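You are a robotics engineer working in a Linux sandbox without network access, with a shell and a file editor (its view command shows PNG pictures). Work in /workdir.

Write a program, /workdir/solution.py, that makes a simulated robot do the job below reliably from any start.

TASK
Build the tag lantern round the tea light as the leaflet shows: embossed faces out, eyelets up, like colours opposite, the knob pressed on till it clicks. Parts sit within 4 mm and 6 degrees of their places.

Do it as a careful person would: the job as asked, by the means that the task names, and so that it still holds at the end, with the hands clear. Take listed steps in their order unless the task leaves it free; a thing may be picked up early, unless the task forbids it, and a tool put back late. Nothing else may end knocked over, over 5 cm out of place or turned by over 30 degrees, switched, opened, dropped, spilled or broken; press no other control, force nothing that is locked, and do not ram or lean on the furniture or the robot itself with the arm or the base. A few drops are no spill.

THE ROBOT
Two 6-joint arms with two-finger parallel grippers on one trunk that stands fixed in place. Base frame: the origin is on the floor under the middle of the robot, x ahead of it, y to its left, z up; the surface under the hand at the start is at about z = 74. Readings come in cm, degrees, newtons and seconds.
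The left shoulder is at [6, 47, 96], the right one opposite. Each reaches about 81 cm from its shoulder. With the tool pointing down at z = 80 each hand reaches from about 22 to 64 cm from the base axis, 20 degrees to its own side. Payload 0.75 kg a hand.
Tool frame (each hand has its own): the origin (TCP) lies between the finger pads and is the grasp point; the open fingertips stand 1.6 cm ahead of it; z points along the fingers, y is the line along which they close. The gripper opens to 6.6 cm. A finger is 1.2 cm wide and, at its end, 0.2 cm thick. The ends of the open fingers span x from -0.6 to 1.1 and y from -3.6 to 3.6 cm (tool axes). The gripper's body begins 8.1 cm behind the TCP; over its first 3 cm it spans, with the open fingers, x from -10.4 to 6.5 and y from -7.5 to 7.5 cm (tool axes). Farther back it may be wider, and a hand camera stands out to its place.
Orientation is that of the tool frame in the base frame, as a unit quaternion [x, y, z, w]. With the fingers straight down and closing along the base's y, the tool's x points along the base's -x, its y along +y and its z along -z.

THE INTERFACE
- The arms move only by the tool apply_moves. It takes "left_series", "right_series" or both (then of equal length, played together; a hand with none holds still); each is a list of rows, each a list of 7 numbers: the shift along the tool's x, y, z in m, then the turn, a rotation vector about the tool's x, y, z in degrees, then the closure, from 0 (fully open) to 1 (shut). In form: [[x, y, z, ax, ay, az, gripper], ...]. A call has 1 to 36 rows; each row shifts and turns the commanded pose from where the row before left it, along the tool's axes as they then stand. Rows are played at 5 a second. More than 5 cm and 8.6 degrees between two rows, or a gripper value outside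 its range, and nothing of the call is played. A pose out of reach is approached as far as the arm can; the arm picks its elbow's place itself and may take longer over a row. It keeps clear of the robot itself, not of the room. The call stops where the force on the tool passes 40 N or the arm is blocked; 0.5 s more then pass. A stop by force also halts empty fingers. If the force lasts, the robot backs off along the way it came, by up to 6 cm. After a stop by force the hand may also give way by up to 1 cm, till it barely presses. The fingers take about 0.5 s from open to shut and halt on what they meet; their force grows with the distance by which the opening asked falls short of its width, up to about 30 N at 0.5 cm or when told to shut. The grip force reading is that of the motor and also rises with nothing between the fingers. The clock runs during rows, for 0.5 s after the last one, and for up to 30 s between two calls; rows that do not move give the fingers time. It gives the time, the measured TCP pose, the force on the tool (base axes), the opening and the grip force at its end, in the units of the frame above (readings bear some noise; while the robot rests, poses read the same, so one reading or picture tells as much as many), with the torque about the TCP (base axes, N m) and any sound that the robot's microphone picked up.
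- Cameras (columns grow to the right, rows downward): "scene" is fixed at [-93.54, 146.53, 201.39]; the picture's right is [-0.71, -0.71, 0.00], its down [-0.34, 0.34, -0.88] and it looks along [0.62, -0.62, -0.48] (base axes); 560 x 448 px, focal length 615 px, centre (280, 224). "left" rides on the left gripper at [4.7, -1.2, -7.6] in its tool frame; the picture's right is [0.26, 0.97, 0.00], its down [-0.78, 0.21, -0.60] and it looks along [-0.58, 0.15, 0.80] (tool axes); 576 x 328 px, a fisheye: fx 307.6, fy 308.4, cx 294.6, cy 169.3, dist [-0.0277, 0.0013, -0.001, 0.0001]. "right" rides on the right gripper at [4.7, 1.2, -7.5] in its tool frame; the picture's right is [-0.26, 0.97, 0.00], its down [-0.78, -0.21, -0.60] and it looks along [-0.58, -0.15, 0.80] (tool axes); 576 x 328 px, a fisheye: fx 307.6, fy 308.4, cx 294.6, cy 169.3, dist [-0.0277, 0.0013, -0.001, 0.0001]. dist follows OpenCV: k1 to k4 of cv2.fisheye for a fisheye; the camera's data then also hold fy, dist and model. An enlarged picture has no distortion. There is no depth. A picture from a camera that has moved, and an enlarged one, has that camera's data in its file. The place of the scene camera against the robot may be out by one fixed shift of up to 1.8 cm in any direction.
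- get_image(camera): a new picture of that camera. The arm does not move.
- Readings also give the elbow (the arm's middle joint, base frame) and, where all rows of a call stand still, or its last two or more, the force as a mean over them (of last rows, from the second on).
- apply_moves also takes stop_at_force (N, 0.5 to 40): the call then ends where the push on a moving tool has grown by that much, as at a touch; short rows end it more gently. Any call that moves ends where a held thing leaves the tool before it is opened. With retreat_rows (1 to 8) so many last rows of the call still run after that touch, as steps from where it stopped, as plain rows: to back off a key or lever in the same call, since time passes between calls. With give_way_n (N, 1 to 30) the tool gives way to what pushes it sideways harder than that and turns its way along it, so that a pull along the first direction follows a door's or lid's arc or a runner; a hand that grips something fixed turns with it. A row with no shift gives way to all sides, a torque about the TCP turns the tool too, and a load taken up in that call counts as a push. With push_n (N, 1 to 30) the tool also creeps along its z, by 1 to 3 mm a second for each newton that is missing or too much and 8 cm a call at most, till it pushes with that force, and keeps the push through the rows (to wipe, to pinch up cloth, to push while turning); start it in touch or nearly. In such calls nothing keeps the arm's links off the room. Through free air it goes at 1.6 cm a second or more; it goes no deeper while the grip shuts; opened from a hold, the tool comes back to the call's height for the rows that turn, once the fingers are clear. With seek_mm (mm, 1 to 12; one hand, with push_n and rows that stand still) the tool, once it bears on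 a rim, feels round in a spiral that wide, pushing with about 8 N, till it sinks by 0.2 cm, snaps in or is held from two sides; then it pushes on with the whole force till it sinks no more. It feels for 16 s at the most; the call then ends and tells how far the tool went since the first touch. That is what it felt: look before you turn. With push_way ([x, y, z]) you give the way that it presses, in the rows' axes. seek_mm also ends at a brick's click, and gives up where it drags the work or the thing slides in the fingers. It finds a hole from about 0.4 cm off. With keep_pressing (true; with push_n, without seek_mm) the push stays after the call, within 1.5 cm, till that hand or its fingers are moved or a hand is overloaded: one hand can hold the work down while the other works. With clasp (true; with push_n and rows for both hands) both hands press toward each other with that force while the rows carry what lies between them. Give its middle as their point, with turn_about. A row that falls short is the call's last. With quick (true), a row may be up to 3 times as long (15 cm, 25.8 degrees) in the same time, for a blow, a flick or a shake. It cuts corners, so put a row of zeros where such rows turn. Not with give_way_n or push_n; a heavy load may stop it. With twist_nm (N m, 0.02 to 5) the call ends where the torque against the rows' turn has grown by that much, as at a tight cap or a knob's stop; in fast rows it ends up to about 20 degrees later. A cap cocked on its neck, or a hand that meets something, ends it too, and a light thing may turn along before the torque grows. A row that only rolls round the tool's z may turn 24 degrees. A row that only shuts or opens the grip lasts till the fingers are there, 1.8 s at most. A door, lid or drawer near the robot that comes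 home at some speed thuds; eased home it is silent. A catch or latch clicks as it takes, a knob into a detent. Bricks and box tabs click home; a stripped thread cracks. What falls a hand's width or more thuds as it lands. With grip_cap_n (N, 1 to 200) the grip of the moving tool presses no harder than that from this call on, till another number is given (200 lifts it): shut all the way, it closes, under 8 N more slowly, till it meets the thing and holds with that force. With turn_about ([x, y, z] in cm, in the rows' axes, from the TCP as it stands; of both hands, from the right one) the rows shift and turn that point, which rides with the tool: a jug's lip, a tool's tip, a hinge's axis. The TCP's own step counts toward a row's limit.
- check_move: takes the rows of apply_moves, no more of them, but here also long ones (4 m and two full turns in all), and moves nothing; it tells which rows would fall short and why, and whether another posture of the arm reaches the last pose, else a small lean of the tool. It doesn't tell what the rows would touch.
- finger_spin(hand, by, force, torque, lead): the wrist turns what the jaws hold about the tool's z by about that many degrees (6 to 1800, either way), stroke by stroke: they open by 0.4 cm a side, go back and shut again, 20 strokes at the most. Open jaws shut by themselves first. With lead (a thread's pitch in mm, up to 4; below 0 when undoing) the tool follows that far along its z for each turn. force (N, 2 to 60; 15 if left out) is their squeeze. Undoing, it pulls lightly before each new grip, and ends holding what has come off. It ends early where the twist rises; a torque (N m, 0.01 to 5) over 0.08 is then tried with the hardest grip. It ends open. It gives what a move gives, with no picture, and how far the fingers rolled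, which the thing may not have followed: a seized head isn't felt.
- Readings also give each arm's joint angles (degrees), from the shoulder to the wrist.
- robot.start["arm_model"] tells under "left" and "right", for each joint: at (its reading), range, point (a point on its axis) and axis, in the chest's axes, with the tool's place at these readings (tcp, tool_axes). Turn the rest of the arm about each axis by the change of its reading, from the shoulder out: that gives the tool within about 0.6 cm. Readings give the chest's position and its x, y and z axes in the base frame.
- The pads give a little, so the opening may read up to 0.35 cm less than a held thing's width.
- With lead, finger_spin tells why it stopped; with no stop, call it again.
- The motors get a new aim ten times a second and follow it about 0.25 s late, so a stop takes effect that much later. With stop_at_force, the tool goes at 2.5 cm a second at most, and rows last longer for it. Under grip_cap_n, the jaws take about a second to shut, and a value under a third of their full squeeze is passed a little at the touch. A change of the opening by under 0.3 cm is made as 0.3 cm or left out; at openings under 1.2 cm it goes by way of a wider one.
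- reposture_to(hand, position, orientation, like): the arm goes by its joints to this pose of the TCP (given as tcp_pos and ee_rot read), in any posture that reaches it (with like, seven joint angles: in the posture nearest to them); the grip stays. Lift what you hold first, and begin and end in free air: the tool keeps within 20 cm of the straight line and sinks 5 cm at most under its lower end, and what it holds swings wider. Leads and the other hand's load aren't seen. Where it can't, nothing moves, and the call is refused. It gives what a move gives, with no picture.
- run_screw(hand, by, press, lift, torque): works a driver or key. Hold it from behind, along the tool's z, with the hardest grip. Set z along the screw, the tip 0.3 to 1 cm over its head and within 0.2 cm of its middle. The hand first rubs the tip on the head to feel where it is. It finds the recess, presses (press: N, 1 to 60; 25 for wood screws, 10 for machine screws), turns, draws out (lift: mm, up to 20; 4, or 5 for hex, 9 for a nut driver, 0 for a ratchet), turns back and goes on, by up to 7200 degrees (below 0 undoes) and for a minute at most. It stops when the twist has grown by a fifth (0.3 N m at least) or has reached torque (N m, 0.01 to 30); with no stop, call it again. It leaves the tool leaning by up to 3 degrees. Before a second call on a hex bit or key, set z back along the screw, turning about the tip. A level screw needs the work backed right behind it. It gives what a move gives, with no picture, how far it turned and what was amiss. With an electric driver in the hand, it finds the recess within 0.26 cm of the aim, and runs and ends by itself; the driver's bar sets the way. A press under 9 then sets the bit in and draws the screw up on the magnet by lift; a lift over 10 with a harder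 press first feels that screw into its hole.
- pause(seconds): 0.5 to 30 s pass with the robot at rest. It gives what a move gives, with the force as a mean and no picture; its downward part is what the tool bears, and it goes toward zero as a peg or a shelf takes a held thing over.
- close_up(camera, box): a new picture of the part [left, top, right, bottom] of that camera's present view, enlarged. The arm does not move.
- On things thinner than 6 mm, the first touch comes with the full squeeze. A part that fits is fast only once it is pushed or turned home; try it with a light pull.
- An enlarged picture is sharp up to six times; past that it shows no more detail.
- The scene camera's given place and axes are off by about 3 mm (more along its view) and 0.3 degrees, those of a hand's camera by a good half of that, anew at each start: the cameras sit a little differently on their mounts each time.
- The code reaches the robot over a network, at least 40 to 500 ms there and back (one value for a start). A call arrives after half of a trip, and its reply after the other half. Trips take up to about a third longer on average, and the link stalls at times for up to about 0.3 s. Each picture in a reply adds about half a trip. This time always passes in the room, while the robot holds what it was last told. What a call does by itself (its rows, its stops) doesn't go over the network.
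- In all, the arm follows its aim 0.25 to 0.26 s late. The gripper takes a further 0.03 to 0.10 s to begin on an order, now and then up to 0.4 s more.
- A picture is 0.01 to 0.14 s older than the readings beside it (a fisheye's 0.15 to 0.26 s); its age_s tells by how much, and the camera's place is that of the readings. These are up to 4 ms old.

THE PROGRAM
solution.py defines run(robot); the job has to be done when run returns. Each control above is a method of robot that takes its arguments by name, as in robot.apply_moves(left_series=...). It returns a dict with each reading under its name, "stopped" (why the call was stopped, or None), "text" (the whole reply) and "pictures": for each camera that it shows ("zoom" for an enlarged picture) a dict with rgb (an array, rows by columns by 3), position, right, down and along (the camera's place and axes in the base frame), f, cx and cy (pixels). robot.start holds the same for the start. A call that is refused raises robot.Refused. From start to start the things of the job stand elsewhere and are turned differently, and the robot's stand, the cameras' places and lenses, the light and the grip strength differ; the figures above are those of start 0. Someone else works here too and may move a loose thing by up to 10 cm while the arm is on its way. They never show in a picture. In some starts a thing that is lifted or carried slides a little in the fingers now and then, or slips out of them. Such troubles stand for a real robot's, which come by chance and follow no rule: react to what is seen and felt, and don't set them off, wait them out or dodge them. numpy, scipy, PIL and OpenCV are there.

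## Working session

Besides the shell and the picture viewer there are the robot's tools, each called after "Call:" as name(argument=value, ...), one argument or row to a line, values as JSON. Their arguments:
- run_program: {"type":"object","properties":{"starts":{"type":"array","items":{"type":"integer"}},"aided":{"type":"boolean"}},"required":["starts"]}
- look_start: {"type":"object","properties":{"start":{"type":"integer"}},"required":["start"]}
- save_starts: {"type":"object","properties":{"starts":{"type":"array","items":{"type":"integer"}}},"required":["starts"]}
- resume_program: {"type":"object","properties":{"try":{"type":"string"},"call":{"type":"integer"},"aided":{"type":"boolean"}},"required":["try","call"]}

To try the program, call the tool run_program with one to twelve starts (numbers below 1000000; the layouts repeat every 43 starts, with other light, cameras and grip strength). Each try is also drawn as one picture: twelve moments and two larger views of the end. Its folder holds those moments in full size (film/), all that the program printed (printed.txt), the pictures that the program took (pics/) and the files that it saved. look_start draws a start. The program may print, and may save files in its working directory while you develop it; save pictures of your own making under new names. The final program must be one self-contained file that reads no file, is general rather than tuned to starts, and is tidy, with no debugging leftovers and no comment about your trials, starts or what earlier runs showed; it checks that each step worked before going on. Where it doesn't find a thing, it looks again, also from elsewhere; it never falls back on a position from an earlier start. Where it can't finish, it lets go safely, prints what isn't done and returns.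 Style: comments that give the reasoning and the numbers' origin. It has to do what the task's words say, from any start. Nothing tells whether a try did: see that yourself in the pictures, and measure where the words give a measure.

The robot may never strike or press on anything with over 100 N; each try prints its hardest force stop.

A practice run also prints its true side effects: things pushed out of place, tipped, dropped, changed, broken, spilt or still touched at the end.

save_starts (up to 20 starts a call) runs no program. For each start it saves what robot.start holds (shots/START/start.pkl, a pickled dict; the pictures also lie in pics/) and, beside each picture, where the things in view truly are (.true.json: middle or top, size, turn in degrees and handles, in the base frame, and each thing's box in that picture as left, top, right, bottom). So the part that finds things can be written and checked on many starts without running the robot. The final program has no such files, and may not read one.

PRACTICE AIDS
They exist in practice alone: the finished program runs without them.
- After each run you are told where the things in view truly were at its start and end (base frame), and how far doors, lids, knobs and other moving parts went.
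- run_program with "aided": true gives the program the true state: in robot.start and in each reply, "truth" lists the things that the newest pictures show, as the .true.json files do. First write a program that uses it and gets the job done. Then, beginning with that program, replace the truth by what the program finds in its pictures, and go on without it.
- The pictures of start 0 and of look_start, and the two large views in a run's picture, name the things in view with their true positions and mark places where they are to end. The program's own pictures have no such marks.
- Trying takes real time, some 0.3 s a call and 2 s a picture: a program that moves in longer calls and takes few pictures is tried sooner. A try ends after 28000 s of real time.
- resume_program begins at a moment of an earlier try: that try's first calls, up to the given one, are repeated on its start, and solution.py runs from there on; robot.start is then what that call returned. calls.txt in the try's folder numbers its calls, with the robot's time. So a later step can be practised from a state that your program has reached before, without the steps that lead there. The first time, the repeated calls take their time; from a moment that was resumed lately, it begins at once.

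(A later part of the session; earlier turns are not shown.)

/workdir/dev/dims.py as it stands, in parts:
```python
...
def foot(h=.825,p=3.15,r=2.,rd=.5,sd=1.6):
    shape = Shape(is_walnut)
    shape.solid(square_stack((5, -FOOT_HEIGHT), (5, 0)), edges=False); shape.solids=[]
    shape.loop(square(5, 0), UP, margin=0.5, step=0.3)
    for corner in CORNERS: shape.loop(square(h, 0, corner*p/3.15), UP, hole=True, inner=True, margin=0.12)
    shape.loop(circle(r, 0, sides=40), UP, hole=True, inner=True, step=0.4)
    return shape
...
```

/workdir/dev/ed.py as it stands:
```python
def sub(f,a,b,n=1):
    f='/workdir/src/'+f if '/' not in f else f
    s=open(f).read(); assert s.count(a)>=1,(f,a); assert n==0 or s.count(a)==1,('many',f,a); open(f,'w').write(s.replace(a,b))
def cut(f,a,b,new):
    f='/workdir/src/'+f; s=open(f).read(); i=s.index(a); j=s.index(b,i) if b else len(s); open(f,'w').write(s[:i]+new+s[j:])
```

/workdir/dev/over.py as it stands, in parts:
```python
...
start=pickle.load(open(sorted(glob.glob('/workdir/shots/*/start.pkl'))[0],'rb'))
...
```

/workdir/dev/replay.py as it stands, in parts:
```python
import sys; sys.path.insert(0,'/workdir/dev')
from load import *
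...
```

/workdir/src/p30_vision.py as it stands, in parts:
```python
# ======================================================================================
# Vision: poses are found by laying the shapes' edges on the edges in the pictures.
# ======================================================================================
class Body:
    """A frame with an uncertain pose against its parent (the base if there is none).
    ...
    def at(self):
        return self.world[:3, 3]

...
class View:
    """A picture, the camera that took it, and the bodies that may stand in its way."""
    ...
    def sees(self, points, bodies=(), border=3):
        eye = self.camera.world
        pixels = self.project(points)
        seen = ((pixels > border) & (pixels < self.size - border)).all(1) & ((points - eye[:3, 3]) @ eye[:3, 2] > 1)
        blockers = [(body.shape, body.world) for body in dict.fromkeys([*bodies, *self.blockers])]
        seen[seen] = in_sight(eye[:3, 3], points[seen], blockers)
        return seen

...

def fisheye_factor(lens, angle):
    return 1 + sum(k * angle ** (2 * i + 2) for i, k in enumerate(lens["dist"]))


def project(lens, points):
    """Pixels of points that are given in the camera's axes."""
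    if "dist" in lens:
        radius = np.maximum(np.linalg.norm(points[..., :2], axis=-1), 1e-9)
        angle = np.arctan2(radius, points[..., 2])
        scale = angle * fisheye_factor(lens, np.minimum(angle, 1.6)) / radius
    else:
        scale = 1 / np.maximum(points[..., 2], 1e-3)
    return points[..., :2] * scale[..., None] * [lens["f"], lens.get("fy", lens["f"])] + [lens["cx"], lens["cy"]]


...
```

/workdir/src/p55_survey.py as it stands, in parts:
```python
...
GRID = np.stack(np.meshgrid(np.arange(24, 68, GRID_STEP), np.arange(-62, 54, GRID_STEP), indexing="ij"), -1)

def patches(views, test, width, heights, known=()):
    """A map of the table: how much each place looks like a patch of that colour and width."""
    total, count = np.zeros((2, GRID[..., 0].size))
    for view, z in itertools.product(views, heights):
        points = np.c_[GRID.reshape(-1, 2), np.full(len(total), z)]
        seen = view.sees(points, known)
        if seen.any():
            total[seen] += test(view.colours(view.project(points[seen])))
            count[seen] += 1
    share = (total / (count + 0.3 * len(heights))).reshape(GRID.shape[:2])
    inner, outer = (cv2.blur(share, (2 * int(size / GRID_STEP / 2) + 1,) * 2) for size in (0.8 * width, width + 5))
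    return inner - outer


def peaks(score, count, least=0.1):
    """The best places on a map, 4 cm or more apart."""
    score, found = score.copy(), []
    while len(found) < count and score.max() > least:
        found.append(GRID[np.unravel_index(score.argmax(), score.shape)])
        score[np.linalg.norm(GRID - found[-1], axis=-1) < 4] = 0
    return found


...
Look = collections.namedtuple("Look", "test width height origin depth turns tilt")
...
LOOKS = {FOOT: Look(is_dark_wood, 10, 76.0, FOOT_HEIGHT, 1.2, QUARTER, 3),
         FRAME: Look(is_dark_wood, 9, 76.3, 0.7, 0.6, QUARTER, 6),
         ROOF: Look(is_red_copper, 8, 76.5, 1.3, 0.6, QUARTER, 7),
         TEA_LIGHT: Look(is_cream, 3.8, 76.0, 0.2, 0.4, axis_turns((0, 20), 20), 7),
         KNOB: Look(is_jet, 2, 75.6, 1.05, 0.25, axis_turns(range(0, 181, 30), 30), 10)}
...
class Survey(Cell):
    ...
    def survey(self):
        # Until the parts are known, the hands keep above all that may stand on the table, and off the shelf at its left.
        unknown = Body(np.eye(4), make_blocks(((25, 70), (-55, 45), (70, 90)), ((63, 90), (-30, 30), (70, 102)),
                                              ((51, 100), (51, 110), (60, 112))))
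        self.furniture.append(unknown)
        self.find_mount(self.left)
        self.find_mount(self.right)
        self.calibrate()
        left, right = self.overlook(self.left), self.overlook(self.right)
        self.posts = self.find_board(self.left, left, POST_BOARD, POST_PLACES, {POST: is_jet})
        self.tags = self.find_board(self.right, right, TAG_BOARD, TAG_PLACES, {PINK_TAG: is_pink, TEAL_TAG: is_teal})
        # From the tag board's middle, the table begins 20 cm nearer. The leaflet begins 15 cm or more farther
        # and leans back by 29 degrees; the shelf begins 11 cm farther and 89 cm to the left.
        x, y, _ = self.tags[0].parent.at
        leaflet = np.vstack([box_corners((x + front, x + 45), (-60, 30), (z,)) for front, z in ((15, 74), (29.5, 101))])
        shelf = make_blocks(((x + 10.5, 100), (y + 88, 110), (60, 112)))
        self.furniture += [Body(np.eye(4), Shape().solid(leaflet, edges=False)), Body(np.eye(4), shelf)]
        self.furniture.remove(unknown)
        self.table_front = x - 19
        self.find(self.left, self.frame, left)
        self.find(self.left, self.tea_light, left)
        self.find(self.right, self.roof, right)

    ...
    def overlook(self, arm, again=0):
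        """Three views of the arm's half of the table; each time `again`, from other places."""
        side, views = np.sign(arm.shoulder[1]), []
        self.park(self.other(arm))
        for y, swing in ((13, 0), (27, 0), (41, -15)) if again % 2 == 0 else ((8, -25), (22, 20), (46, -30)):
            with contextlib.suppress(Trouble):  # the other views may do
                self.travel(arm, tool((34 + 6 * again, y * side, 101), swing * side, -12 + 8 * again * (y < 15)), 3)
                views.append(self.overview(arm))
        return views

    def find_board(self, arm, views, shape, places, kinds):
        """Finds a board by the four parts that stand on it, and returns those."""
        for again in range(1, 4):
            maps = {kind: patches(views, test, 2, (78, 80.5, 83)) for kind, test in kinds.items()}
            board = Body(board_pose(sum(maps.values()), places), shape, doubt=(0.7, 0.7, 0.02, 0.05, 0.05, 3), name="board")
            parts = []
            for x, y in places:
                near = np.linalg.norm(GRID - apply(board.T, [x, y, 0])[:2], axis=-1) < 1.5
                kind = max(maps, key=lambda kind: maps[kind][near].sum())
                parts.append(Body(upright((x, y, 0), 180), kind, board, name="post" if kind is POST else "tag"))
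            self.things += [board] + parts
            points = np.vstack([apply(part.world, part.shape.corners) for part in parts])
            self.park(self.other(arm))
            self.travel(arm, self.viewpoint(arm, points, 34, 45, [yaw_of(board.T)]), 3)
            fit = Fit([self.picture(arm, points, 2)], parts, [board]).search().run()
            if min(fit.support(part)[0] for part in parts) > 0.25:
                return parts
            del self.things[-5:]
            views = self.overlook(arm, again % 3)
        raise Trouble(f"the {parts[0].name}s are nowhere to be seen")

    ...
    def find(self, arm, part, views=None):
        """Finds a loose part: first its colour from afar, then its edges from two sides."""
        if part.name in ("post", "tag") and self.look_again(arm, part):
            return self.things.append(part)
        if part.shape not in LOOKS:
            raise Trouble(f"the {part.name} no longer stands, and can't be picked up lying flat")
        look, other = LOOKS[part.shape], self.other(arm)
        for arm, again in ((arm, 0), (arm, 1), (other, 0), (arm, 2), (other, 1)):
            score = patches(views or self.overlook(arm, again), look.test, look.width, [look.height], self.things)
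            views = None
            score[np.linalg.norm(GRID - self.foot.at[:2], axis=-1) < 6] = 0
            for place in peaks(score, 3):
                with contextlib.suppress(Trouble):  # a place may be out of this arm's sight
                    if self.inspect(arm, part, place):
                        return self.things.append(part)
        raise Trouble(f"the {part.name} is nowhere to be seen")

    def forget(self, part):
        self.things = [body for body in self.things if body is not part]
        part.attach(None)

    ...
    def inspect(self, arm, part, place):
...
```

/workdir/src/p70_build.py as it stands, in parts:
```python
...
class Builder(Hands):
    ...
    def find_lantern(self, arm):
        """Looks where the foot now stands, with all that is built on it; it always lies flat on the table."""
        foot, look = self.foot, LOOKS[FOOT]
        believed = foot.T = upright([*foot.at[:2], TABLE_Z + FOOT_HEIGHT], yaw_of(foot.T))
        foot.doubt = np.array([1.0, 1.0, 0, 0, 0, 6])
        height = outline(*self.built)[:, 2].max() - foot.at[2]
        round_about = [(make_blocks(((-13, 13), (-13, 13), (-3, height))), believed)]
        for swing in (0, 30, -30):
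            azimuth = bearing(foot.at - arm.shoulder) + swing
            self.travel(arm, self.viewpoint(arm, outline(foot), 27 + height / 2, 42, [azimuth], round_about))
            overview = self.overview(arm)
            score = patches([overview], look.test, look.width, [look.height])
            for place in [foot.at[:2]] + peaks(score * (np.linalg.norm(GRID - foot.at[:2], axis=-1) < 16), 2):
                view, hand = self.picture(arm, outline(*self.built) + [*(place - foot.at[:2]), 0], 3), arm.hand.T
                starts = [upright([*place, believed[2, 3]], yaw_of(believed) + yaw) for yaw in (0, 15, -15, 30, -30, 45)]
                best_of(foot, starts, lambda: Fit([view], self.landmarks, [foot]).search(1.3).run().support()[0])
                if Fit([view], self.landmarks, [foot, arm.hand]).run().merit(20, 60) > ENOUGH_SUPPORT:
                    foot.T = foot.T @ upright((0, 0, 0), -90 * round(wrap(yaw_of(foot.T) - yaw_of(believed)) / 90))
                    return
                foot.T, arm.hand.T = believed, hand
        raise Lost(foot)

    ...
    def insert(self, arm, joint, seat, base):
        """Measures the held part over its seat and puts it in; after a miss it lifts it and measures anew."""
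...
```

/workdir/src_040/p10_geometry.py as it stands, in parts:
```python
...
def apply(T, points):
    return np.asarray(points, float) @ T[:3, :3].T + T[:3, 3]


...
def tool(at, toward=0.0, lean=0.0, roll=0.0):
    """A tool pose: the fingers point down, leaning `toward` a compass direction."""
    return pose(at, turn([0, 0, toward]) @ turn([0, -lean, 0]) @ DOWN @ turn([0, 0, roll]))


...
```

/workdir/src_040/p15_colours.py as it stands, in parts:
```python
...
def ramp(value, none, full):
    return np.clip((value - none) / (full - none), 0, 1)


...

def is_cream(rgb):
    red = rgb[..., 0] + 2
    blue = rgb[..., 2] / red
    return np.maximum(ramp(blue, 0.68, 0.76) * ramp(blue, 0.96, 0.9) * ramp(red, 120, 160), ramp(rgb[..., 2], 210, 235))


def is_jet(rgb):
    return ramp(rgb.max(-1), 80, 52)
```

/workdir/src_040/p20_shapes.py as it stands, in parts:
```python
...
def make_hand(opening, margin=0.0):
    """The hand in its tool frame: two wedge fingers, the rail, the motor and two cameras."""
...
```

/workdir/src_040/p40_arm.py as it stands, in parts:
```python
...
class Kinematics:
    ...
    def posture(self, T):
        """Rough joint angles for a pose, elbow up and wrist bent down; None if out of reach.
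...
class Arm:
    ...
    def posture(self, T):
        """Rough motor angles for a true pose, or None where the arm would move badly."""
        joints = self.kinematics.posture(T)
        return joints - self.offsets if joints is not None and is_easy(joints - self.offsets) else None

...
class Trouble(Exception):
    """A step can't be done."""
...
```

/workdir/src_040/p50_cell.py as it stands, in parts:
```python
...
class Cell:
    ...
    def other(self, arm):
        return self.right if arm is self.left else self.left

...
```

```bash
cd /workdir && for p in "tea light" frame roof knob; do echo "$p: true $(cat runs/03[2-9]*/log.txt runs/041*/log.txt | grep -c "inspect True.*\] $p at") false $(cat runs/03[2-9]*/log.txt runs/041*/log.txt | grep -c "inspect False.*\] $p at")"; done; grep -c "inspect False" runs/03[6-9]*/log.txt runs/041*/log.txt | grep -v ":0" | tr '\n' ' '; echo; grep -h "inspect False.*\] \(knob\|roof\|frame\) at" runs/03[2-9]*/log.txt runs/041*/log.txt | cut -c1-170; echo; grep -h "inspect True" runs/03[2-9]*/log.txt runs/041*/log.txt | awk '{gsub(/\[/,""); print $5, $8=="at"?$7:$8}' | sort -n | head -12
```

```text
tea light: true 71 false 82
frame: true 73 false 17
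roof: true 71 false 0
knob: true 88 false 25
runs/036_start101/log.txt:1 runs/036_start132/log.txt:4 runs/036_start28/log.txt:2 runs/036_start29/log.txt:6 runs/036_start50/log.txt:1 runs/036_start69/log.txt:4 runs/036_start88/log.txt:1 runs/036_start95/log.txt:2 runs/037_start109/log.txt:7 runs/037_start113/log.txt:2 runs/037_start114/log.txt:1 runs/037_start115/log.txt:3 runs/037_start133/log.txt:1 runs/037_start140/log.txt:1 runs/037_start151/log.txt:9 runs/037_start158/log.txt:3 runs/037_start27/log.txt:1 runs/037_start88/log.txt:3 runs/039_start101/log.txt:1 runs/039_start114/log.txt:1 runs/039_start140/log.txt:2 runs/039_start201/log.txt:2 runs/039_start53/log.txt:1 runs/039_start69/log.txt:4 runs/039_start93/log.txt:3 runs/041_start114/log.txt:2 runs/041_start201/log.txt:3 runs/041_start221/log.txt:3 runs/041_start227/log.txt:1 runs/041_start236/log.txt:15 runs/041_start50/log.txt:1 
  44   47s inspect False [  0.05 260.  ] frame at [66.32 52.69 75.01] yaw 46 tilt 3.4 | err [21.62 30.89 -0.79] yaw 18 true tilt 7
 753  794s inspect False [ 0.38 84.  ] knob at [ 24.6  -50.01  75.1 ] yaw -0 tilt 70.1 | err [-19.6   -7.71  -0.8 ] yaw 45 true tilt 0
 756  797s inspect False [ 0.38 77.  ] knob at [ 23.37 -41.14  74.89] yaw 120 tilt 106.1 | err [-20.83   1.16  -1.01] yaw -15 true tilt 0
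  44   51s inspect False [  0.07 260.  ] frame at [65.34 51.74 74.64] yaw 0 tilt 1.3 | err [22.04 23.74 -1.26] yaw 39 true tilt 5
 753  704s inspect False [ 0.37 79.  ] knob at [ 25.11 -29.    75.08] yaw 0 tilt 77.8 | err [-14.79  12.3   -0.82] yaw 37 true tilt 0
1031  945s inspect False [ 0.38 80.  ] knob at [ 24.35 -39.48  75.06] yaw -0 tilt 76.6 | err [-30.55  11.62   0.06] yaw -42 true tilt 90
1034  948s inspect False [ 0.41 79.  ] knob at [ 23.94 -24.69  75.27] yaw -115 tilt 102.3 | err [-30.96  26.41   0.27] yaw 23 true tilt 90
1037  951s inspect False [ 0.38 81.  ] knob at [ 25.03 -47.42  75.05] yaw -0 tilt 70.0 | err [-29.87   3.68   0.05] yaw -42 true tilt 90
 619  616s inspect False [ 0.38 81.  ] knob at [ 23.49 -27.6   74.89] yaw -117 tilt 103.6 | err [-22.31   4.6   -1.01] yaw -15 true tilt 0
 941 1003s inspect False [ 0.36 81.  ] knob at [ 23.21 -27.97  74.8 ] yaw -116 tilt 102.7 | err [-18.09  11.53  -1.1 ] yaw 33 true tilt 0
  45   58s inspect False [  0.31 260.  ] frame at [25.48  1.87 74.99] yaw -0 tilt 2.5 | err [-21.62 -32.33  -1.11] yaw -37 true tilt 0
 670  798s inspect False [ 0.38 80.  ] knob at [ 24.64 -30.06  75.03] yaw 0 tilt 77.6 | err [-15.76  -0.56  -0.87] yaw 23 true tilt 0
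 673  801s inspect False [ 0.07 56.  ] knob at [ 23.25 -39.29  74.21] yaw -15 tilt 59.8 | err [-17.15  -9.79  -1.69] yaw 8 true tilt 0
 676  805s inspect False [ 0.39 81.  ] knob at [ 23.14 -25.72  74.65] yaw -113 tilt 101.1 | err [-17.26   3.78  -1.25] yaw 0 true tilt 0
 689  735s inspect False [  0.3 490. ] frame at [35.93 52.96 76.72] yaw 90 tilt 10.4 | err [-4.57 26.26  0.92] yaw -18 true tilt 14
 693  741s inspect False [  0.35 247.  ] frame at [26.6   2.61 76.65] yaw 0 tilt 12.4 | err [-13.9  -24.09   0.85] yaw -18 true tilt 14
 696  743s inspect False [  0.26 259.  ] frame at [24.51 12.53 75.7 ] yaw 0 tilt 7.3 | err [-15.99 -14.17  -0.1 ] yaw -18 true tilt 14
  48   50s inspect False [  0.27 260.  ] frame at [25.56  3.41 73.47] yaw 0 tilt 7.3 | err [-23.84 -28.69  -2.63] yaw -37 true tilt 0
  51   53s inspect False [  0.24 260.  ] frame at [26.21 15.88 74.55] yaw 0 tilt 1.7 | err [-23.19 -16.22  -1.55] yaw -37 true tilt 0
 900  921s inspect False [ 0.38 84.  ] knob at [ 23.37 -27.37  74.88] yaw 115 tilt 102.5 | err [-20.53  15.63  -0.22] yaw 13 true tilt 0
 738  714s inspect False [ 0.43 81.  ] knob at [ 24.74 -39.86  74.91] yaw -0 tilt 77.2 | err [-18.66 -10.16  -0.99] yaw 38 true tilt 0
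 741  717s inspect False [ 0.39 81.  ] knob at [ 23.23 -46.17  74.82] yaw 127 tilt 111.3 | err [-20.17 -16.47  -1.08] yaw -15 true tilt 0
 821  981s inspect False [ 0.33 78.  ] knob at [64.47 -9.18 74.93] yaw -3 tilt 75.5 | err [22.47 43.72 -0.17] yaw -29 true tilt 180
 826  988s inspect False [  0.35 159.  ] knob at [ 66.5  -13.17  75.67] yaw 41 tilt 104.5 | err [24.5  39.73  0.57] yaw 15 true tilt 180
 831  998s inspect False [ 0.39 97.  ] knob at [ 32.   -11.66  75.51] yaw 8 tilt 58.4 | err [-10.    41.24   0.41] yaw -18 true tilt 180
  67   91s inspect False [ 0.36 80.  ] knob at [ 23.5  -27.34  74.98] yaw -116 tilt 103.2 | err [-24.4   15.86  -0.12] yaw 6 true tilt 0
 932 1068s inspect False [ 0.35 78.  ] knob at [ 23.46 -27.4   75.13] yaw 108 tilt 103.2 | err [-24.44  15.8    0.03] yaw -40 true tilt 0
  46   58s inspect False [  0.41 260.  ] frame at [50.33 30.78 75.68] yaw 67 tilt 6.8 | err [ 1.83 -0.92 -0.32] yaw 1 true tilt 7
  47   57s inspect False [  0.1 260. ] frame at [66.62 50.87 74.87] yaw 2 tilt 14.4 | err [20.72 18.87 -0.93] yaw 22 true tilt 7
 616  823s inspect False [ 0.3 78. ] knob at [ 23.25 -27.15  75.04] yaw 107 tilt 102.4 | err [-24.65  16.05  -0.06] yaw -41 true tilt 0
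  68   91s inspect False [ 0.37 78.  ] knob at [ 23.42 -27.45  74.97] yaw 108 tilt 103.1 | err [-20.58  15.55  -0.13] yaw 5 true tilt 0
 798  949s inspect False [ 0.35 80.  ] knob at [ 23.46 -27.51  75.01] yaw -117 tilt 103.5 | err [-20.54  15.49  -0.09] yaw -40 true tilt 0
 801  953s inspect False [ 0.37 82.  ] knob at [ 24.94 -39.38  75.1 ] yaw 0 tilt 77.4 | err [-19.06   3.62  -0.  ] yaw -13 true tilt 0
  47   51s inspect False [  0.05 260.  ] frame at [66.07 54.72 75.41] yaw 2 tilt 7.9 | err [20.17 22.72 -0.39] yaw 22 true tilt 7
 875  912s inspect False [ 0.38 78.  ] knob at [ 24.99 -29.29  75.3 ] yaw 0 tilt 77.8 | err [-19.41  13.01  -0.6 ] yaw -45 true tilt 0
  48   54s inspect False [  0.27 260.  ] frame at [25.66  3.37 73.49] yaw 0 tilt 7.5 | err [-23.74 -28.73  -2.61] yaw -37 true tilt 0
  51   57s inspect False [  0.26 260.  ] frame at [25.74 15.52 74.76] yaw 90 tilt 12.6 | err [-23.66 -16.58  -1.34] yaw -37 true tilt 0
 727  782s inspect False [  0.16 177.  ] frame at [36.78 -1.24 76.11] yaw 37 tilt 6.1 | err [-13.92  -7.24   1.61] yaw -33 true tilt 180
 730  785s inspect False [  0.2 164. ] frame at [33.22 -2.2  76.24] yaw 8 tilt 7.4 | err [-17.48  -8.2    1.74] yaw 28 true tilt 180
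 733  788s inspect False [  0.34 260.  ] frame at [24.42 20.69 75.3 ] yaw 91 tilt 9.6 | err [-26.28  14.69   0.8 ] yaw 21 true tilt 180
  45   56s inspect False [  0.05 260.  ] frame at [65.64 54.42 75.51] yaw -0 tilt 3.4 | err [20.84 28.72 -0.49] yaw 20 true tilt 7
 746  726s inspect False [ 0.37 82.  ] knob at [ 23.14 -29.71  74.62] yaw -117 tilt 103.3 | err [-28.66  17.49  -0.48] yaw 22 true tilt 0

0.59 tea
0.75 tea
0.77 tea
0.78 tea
0.78 tea
0.79 knob
0.79 tea
0.79 tea
0.8 knob
0.8 tea
0.8 tea
0.8 tea
```

```bash
cd /workdir/runs/041_start114 && grep -n "RECOVER" -B6 -A8 log.txt | cut -c1-230 | sed -n 1,75p
```

```text
40- 107  116s place True [35.33 -6.  ] 10 True
41- 107  116s place False [35.33 -6.  ] 10 True
42- 107  116s place False [35.33 -6.  ] 10 True
43- 107  116s place False [35.33 -6.  ] 10 True
44- 107  116s place False [35.33 -6.  ] 10 True
45- 107  116s plan left tea light pick lean 15 toward -81 x [-0.15  0.96 -0.25] seat lean 15 toward -70 x [-0.33  0.91 -0.26] [35.33 -6.   75.7 ] tilt 0 q [ 29.  31. 104.  21.  35. -68.] [ 61.  53.  59.   4.  50. -11.]
46: 111  119s !! RECOVER tea light Lost("the tea light isn't where it should be") ['keep_trying:234', '<lambda>:222', 'place:257', 'take:175']
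47- 111  119s == checkpoint rec111
48- 111  119s    support [ 0. 54.]
49- 123  127s   examine tea light [67.5 24. ] share 0.29
50- 123  127s inspect False [ 0.29 72.  ] tea light at [68.75 23.7  76.16] yaw -0 tilt 8.3 | err [30.95  3.1  -0.44] yaw -17 true tilt 0
51- 126  130s   examine tea light [37.5 21.5] share 0.96
52- 128  133s inspect True [  0.83 133.  ] tea light at [37.19 21.32 76.54] yaw 1 tilt 0.6 | err [-0.61  0.72 -0.06] yaw -16 true tilt 0
53- 128  134s plan left tea light pick lean 15 toward -100 x [ 0.16  0.96 -0.25] seat lean 15 toward -70 x [-0.33  0.91 -0.26] [35.33 -6.   75.7 ] tilt 0 q [ 34.  26. 113.  24.  34. -84.] [ 61.  53.  59.   4.  50. -11.]
54- 135  137s   at grip [  0.92 108.  ] tea light at [37.14 21.3  76.52] yaw 1 tilt 0.6 | err [-0.66  0.7  -0.08] yaw -16 true tilt 0
55- 136  137s   settled [-0.09 -0.46  0.95] mm
56- 137  138s took [  0.16 141.  ] open 3.67 F [-1.2, -0.2, 0.6] tea light at [37.08 21.13 76.59] yaw 1 tilt 0.5 | err [-0.72  0.73 -0.01] yaw -16 true tilt 0
57- 138  138s   touchy line miss [-0.17  0.14 -0.3   0.41  0.53 -0.17] F [0.4, -0.6, -3.6]
58- 144  148s   side 0.55 foot at [35.44 -5.9  75.1 ] yaw 10 tilt 0.0 | err [0.04 0.8  0.  ] yaw 1 true tilt 0
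59: 146  150s !! RECOVER tea light Lost("the tea light isn't where it should be") ['keep_trying:234', '<lambda>:222', 'place:259', 'insert:332', 'measure:356']
60- 146  150s == checkpoint rec146
61- 146  150s    support [  0.41 796.  ]
62- 148  153s   touchy line miss [-0.02  0.3  -0.72  0.93  0.03 -0.07] F [0.5, -1.0, -3.6]
63- 152  159s in hand [  0.6 103. ] [ 0.05  0.04 -0.04] [ 0.2 -0.4 -0.1] tea light at [35.46 -5.5  81.31] yaw 30 tilt 1.1 | err [-0.14  0.9  -0.39] yaw -16 true tilt 1
64- 152  159s plan left tea light pick lean 14 toward -66 x [-0.33  0.91 -0.24] seat lean 15 toward -49 x [-0.62  0.74 -0.25] [35.44 -5.9  75.7 ] tilt 0 q [ 61.  50.  57.   3.  56. -10.] [63. 53. 57. -3. 52. 14.]
65- 159  168s   side 0.98 foot at [35.42 -6.01 75.1 ] yaw 10 tilt 0.0 | err [0.02 0.69 0.  ] yaw 1 true tilt 0
66- 161  171s   measure rel [0.5  0.11 0.83] [ 0.5 -0.8  0.3] own/side 0.62/134 0.75/114 sup [0.99, 0.68] pads [ 0.07  0.03 -0.13] [ 0.1 -0.1 -0.1] tops []
67- 164  173s   side 0.98 foot at [35.42 -6.02 75.1 ] yaw 10 tilt 0.0 | err [0.02 0.68 0.  ] yaw 1 true tilt 0
--
120- 300  287s plan left post pick lean 20 toward -90 x [-0.01  0.94 -0.34] seat lean 20 toward 10 x [-0.93 -0.16 -0.34] [31.62 -3.57 74.6 ] tilt 0 q [  5.  34.  90.  26.  53. -99.] [ 71.  51.  59. -20.  65.  88.]
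121- 307  293s   at grip [  0.89 455.  ] post at [52.31 36.65 81.45] yaw -180 tilt 0.1 | err [-0.99  1.25 -0.05] yaw 0 true tilt 0
122- 309  293s   settled [-0.78 -0.87 -0.74] mm
123- 310  294s took [  0.28 449.  ] open 1.53 F [4.4, -0.4, -0.4] post at [52.24 36.52 81.39] yaw -179 tilt 0.4 | err [-1.06  1.12 -0.11] yaw 1 true tilt 0
124- 311  294s   touchy line miss [ 0.07  0.01  0.18  0.   -0.31  0.13] F [0.4, -0.1, -3.7]
125- 319  312s !! travel the right arm was held up on its way (it would have met the other arm or a joint's limit)
126: 319  312s !! RECOVER post Trouble("the right arm was held up on its way (it would have met the other arm or a joint's limit)") ['keep_trying:234', '<lambda>:222', 'place:259', 'insert:326', 'watch:312', 'travel:114', 'follow:
127- 319  312s == checkpoint rec319
128- 321  313s   touchy line miss [ 0.02  0.18 -0.34  0.13 -0.18  0.09] F [0.6, -0.5, -3.6]
129- 321  313s plan left post pick lean 20 toward 13 x [-0.92 -0.17 -0.35] seat lean 20 toward -80 x [-0.16  0.93 -0.34] [31.62 -3.57 74.6 ] tilt 0 q [ 70.  47.  57. -20.  71.  86.] [ 62.  41.  78.  11.  39. -25.]
130- 327  326s   side 0.97 foot at [35.32 -6.11 75.1 ] yaw 10 tilt 0.0 | err [0.02 0.69 0.  ] yaw 1 true tilt 0
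131- 329  329s   measure rel [-0.25 -0.05  1.14] [-0.3  0.4  0. ] own/side 0.85/287 0.97/275 sup [0.96, 1.0, 0.97, 0.99, 0.91] pads [-0.03  0.   -0.06] [-0.2 -0.   0.1] tops []
132- 332  332s   side 0.98 foot at [35.34 -6.09 75.1 ] yaw 10 tilt 0.0 | err [0.04 0.71 0.  ] yaw 1 true tilt 0
133- 334  335s   measure rel [-0.62  0.2   0.66] [8.1 8.4 0.1] own/side 0.87/291 0.95/257 sup [0.93, 0.98, 0.98, 0.98, 0.91] pads [-0.03  0.   -0.05] [-0.2 -0.1  0.1] tops []
134- 337  337s   settled [ 0.37  0.19 -0.06] mm
```

```bash
cd /workdir/dev && cat > /tmp/e2.py <<'EOF'
import sys; sys.path.insert(0,'/workdir/dev')
from ed import *
cut('p15_colours.py','def is_cream(rgb):','def is_jet','''def is_pale(rgb):
    """Whatever the light's tint, white has much more blue in it than the table (96) or the boards."""
    return ramp(rgb[..., 2], 100, 220)


''')
sub('p55_survey.py','Look(is_cream,','Look(is_pale,')
sub('p55_survey.py','def peaks(score, count, least=0.1):','def peaks(score, count, least=0.05):')
sub('p55_survey.py','''        self.table_front = x - 19
''','''        self.table_front = x - 19
        self.open_table = (GRID[..., 0] > self.table_front) & ((GRID[..., 0] < x + 16) | (GRID[..., 1] > 30))
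''')
cut('p55_survey.py','        look, other = LOOKS[part.shape], self.other(arm)\n        for arm, again','    def forget(self','''        look, other = LOOKS[part.shape], self.other(arm)
        hope = 1.0 * (self.open_table & ~around(self.foot.at, 6))
        for arm, again in ((arm, 0), (arm, 1), (other, 0), (arm, 2), (other, 1)):
            score = patches(views or self.overlook(arm, again), look.test, look.width, [look.height], self.things)
            views = None
            for place in peaks(score * hope, 3):
                with contextlib.suppress(Trouble):  # a place may be out of this arm's sight
                    if self.inspect(arm, part, place):
                        return self.things.append(part)
                hope[around(place, 3)] *= 0.4  # so that others get their turn
        raise Trouble(f"the {part.name} is nowhere to be seen")

''')
sub('p55_survey.py','''def patches(views''','''def around(place, radius):
    return np.linalg.norm(GRID - place[:2], axis=-1) < radius


def patches(views''')
sub('p55_survey.py','score[np.linalg.norm(GRID - found[-1], axis=-1) < 4] = 0','score[around(found[-1], 4)] = 0')
sub('p55_survey.py','''                near = np.linalg.norm(GRID - apply(board.T, [x, y, 0])[:2], axis=-1) < 1.5
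''','''                near = around(apply(board.T, [x, y, 0]), 1.5)
''')
sub('p70_build.py','peaks(score * (np.linalg.norm(GRID - foot.at[:2], axis=-1) < 16), 2)','peaks(score * around(foot.at, 16), 2)')
sub('p55_survey.py','''"""Three views of the arm's half of the table; each time `again`, from other places."""''','''"""Four views of the arm's half of the table, of which the fingers hide much; `again`, from other places."""''')
sub('p55_survey.py','''for y, swing in ((13, 0), (27, 0), (41, -15)) if again % 2 == 0 else ((8, -25), (22, 20), (46, -30)):''','''for y, swing in ((8, -25), (14, 10), (24, 20), (46, -30)) if again % 2 else ((3, 0), (15, 0), (27, 0), (41, -15)):''')
sub('p55_survey.py','-12 + 8 * again * (y < 15)','-12 + 8 * again * (y < 16)')
sub('p30_vision.py','''def fisheye_factor(lens, angle):
    return 1 + sum(k * angle ** (2 * i + 2) for i, k in enumerate(lens["dist"]))


''','')
sub('p30_vision.py','''        scale = angle * fisheye_factor(lens, np.minimum(angle, 1.6)) / radius
''','''        bend = sum(k * np.minimum(angle, 1.6) ** (2 * i + 2) for i, k in enumerate(lens["dist"]))
        scale = angle * (1 + bend) / radius
''')
EOF
python /tmp/e2.py && python -c "import dev" && rm -f log.txt moves.txt; python - <<'EOF'
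from over import *
for s,a in ARMS.items():
    side=np.sign(a.shoulder[1])
    for again in (0,1,2):
        for y, swing in ((8, -25), (14, 10), (24, 20), (46, -30)) if again % 2 else ((3, 0), (15, 0), (27, 0), (41, -15)):
            print(s,again,y,a.posture(tool((34 + 6 * again, y * side, 101), swing * side, -12 + 8 * again * (y < 16))))
    print(a.shoulder)
EOF
```

```text
left 0 3 [ 53.84  45.07  30.07  10.41 111.68  57.11]
left 0 15 [44.86 18.66 74.56  8.47 95.29 45.02]
left 0 27 [31.89  3.91 94.99  6.31 91.33 31.47]
left 0 41 [ 12.48  -5.58 106.22  -0.52  91.35  -2.48]
left 1 8 [ 48.31  38.77  40.78   1.63 104.12  23.66]
left 1 14 [42.8  24.98 64.04  3.19 93.39 52.93]
left 1 24 [29.66 15.04 79.88  9.13 92.87 49.49]
left 1 46 [  4.7    3.63  95.34  -5.1   91.9  -24.98]
left 2 3 None
left 2 15 [39.66 29.83 56.15 -2.55 90.93 39.55]
left 2 27 [ 24.38  25.6   63.8    5.02 101.52  24.91]
left 2 41 [ 9.15 17.   77.02 -1.23 97.92 -5.9 ]
[ 5.99 47.01 96.01]
right 0 3 [ 53.85  44.83  30.52  10.39 111.48  57.09]
right 0 15 [44.87 18.56 74.7   8.47 95.25 45.02]
right 0 27 [31.89  3.82 95.09  6.31 91.3  31.46]
right 0 41 [ 12.45  -5.66 106.31  -0.53  91.34  -2.5 ]
right 1 8 [ 48.32  38.61  41.07   1.63 103.99  23.66]
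right 1 14 [42.81 24.88 64.21  3.19 93.33 52.93]
right 1 24 [29.65 14.95 80.02  9.13 92.83 49.48]
right 1 46 [  4.67   3.56  95.43  -5.11  91.88 -25.02]
right 2 3 None
right 2 15 [39.67 29.71 56.35 -2.55 90.85 39.56]
right 2 27 [ 24.37  25.49  63.97   5.02 101.46  24.89]
right 2 41 [ 9.12 16.92 77.14 -1.23 97.88 -5.92]
[  6.03 -46.99  96.01]
```

```bash
cd /workdir/dev && python - <<'EOF'
from ed import *
sub('p55_survey.py','''        for y, swing in ((8, -25), (14, 10), (24, 20), (46, -30)) if again % 2 else ((3, 0), (15, 0), (27, 0), (41, -15)):''','''        places = ((8, -20), (15, 0), (27, 0), (41, -15)), ((8, 0), (12, -35), (22, 20), (46, -30))
        for y, swing in places[again % 2]:''')
from over import *
a=ARMS['left']
for again in (0,1,2):
    seen=0
    for y, swing in (((8, -20), (15, 0), (27, 0), (41, -15)), ((8, 0), (12, -35), (22, 20), (46, -30)))[again%2]:
        T=tool((34 + 6 * again, y, 101), swing, -12 + 8 * again * (y < 16)); print(again,y,a.posture(T))
        hand=Body(T,make_hand(6.6,.3)); v=View(start['pictures']['left'],Body(a.mount,parent=hand),[hand])
        seen=seen+v.sees(np.c_[GRID.reshape(-1,2),np.full(GRID[...,0].size,76)]).reshape(GRID.shape[:2])
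    for i in range(len(seen)-1,-1,-10): print('%4.0f'%GRID[i,0,0],''.join(str(k) if k else '.' for k in seen[i,::-1][::3]))
print('y from',GRID[0,-1,1],'step -1.5')
EOF
```

```text
0 8 [ 51.71  33.55  50.63   6.53 105.97  32.95]
0 15 [44.86 18.66 74.56  8.47 95.29 45.02]
0 27 [31.89  3.91 94.99  6.31 91.33 31.47]
0 41 [ 12.48  -5.58 106.22  -0.52  91.35  -2.48]
  68 11222222223333333333333443322222222111111111111111............................
  62 11122222222333333333333233222222221111111111111...............................
  58 111112222222233333333222322222222111111111111.................................
  52 1222112222222233333222223222222221111111111...................................
  48 11222222333322223322222222222222111111111.....................................
  42 112222222333333323332221222222211111111.......................................
  38 222222222233332222333332222222211111111111111211111111........................
  32 4444444444444444444333333333333333333322222222211111111.......................
  28 44444444444444444444222222222222222221111111111111............................
1 8 [ 47.78  37.49  43.06   3.03 102.13  48.34]
1 12 [45.53 29.9  56.05  0.74 97.99 10.61]
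1 22 [31.89 17.14 76.82  9.43 93.47 51.85]
1 46 [  4.7    3.63  95.34  -5.1   91.9  -24.98]
  68 233333333322222223333332223222222222221111111111111111........................
  62 23333333333333222233333211222222222222111111111111............................
  58 .2333333333333333332322212222222222221111111121...............................
  52 .222233333333333332222332222222222221122221111111.............................
  48 1222222223333332222222333222223333332211111..........1111111..................
  42 22222222223333333333333333333333332111111111111111111111111...................
  38 22222222222112222222222222322222221111........................................
  32 .1222233333333333322221...........111111111...................................
  28 1112222222222233221111111..............1111111111.............................
2 8 [ 44.88  46.34  26.92  -1.73 103.1   24.43]
2 15 [39.66 29.83 56.15 -2.55 90.93 39.55]
2 27 [ 24.38  25.6   63.8    5.02 101.52  24.91]
2 41 [ 9.15 17.   77.02 -1.23 97.92 -5.9 ]
  68 1222233333332223333322222222222211111111111...................................
  62 12222223333333333443222212222221111111111.....................................
  58 ..2222223333333333333333222222211111111..........1111111......................
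  52 1222333333444443333333322222222222222211111111111111111.......................
  48 3333344444444433333333333333333222222222222222111.............................
  42 3333334433333333333322222211111111111111111222211111111111111.................
  38 222222222222211....11111111111111111................11111111..................
  32 1122222.........................1111..........................................
  28 ..............................................................................
y from 53.5 step -1.5
```

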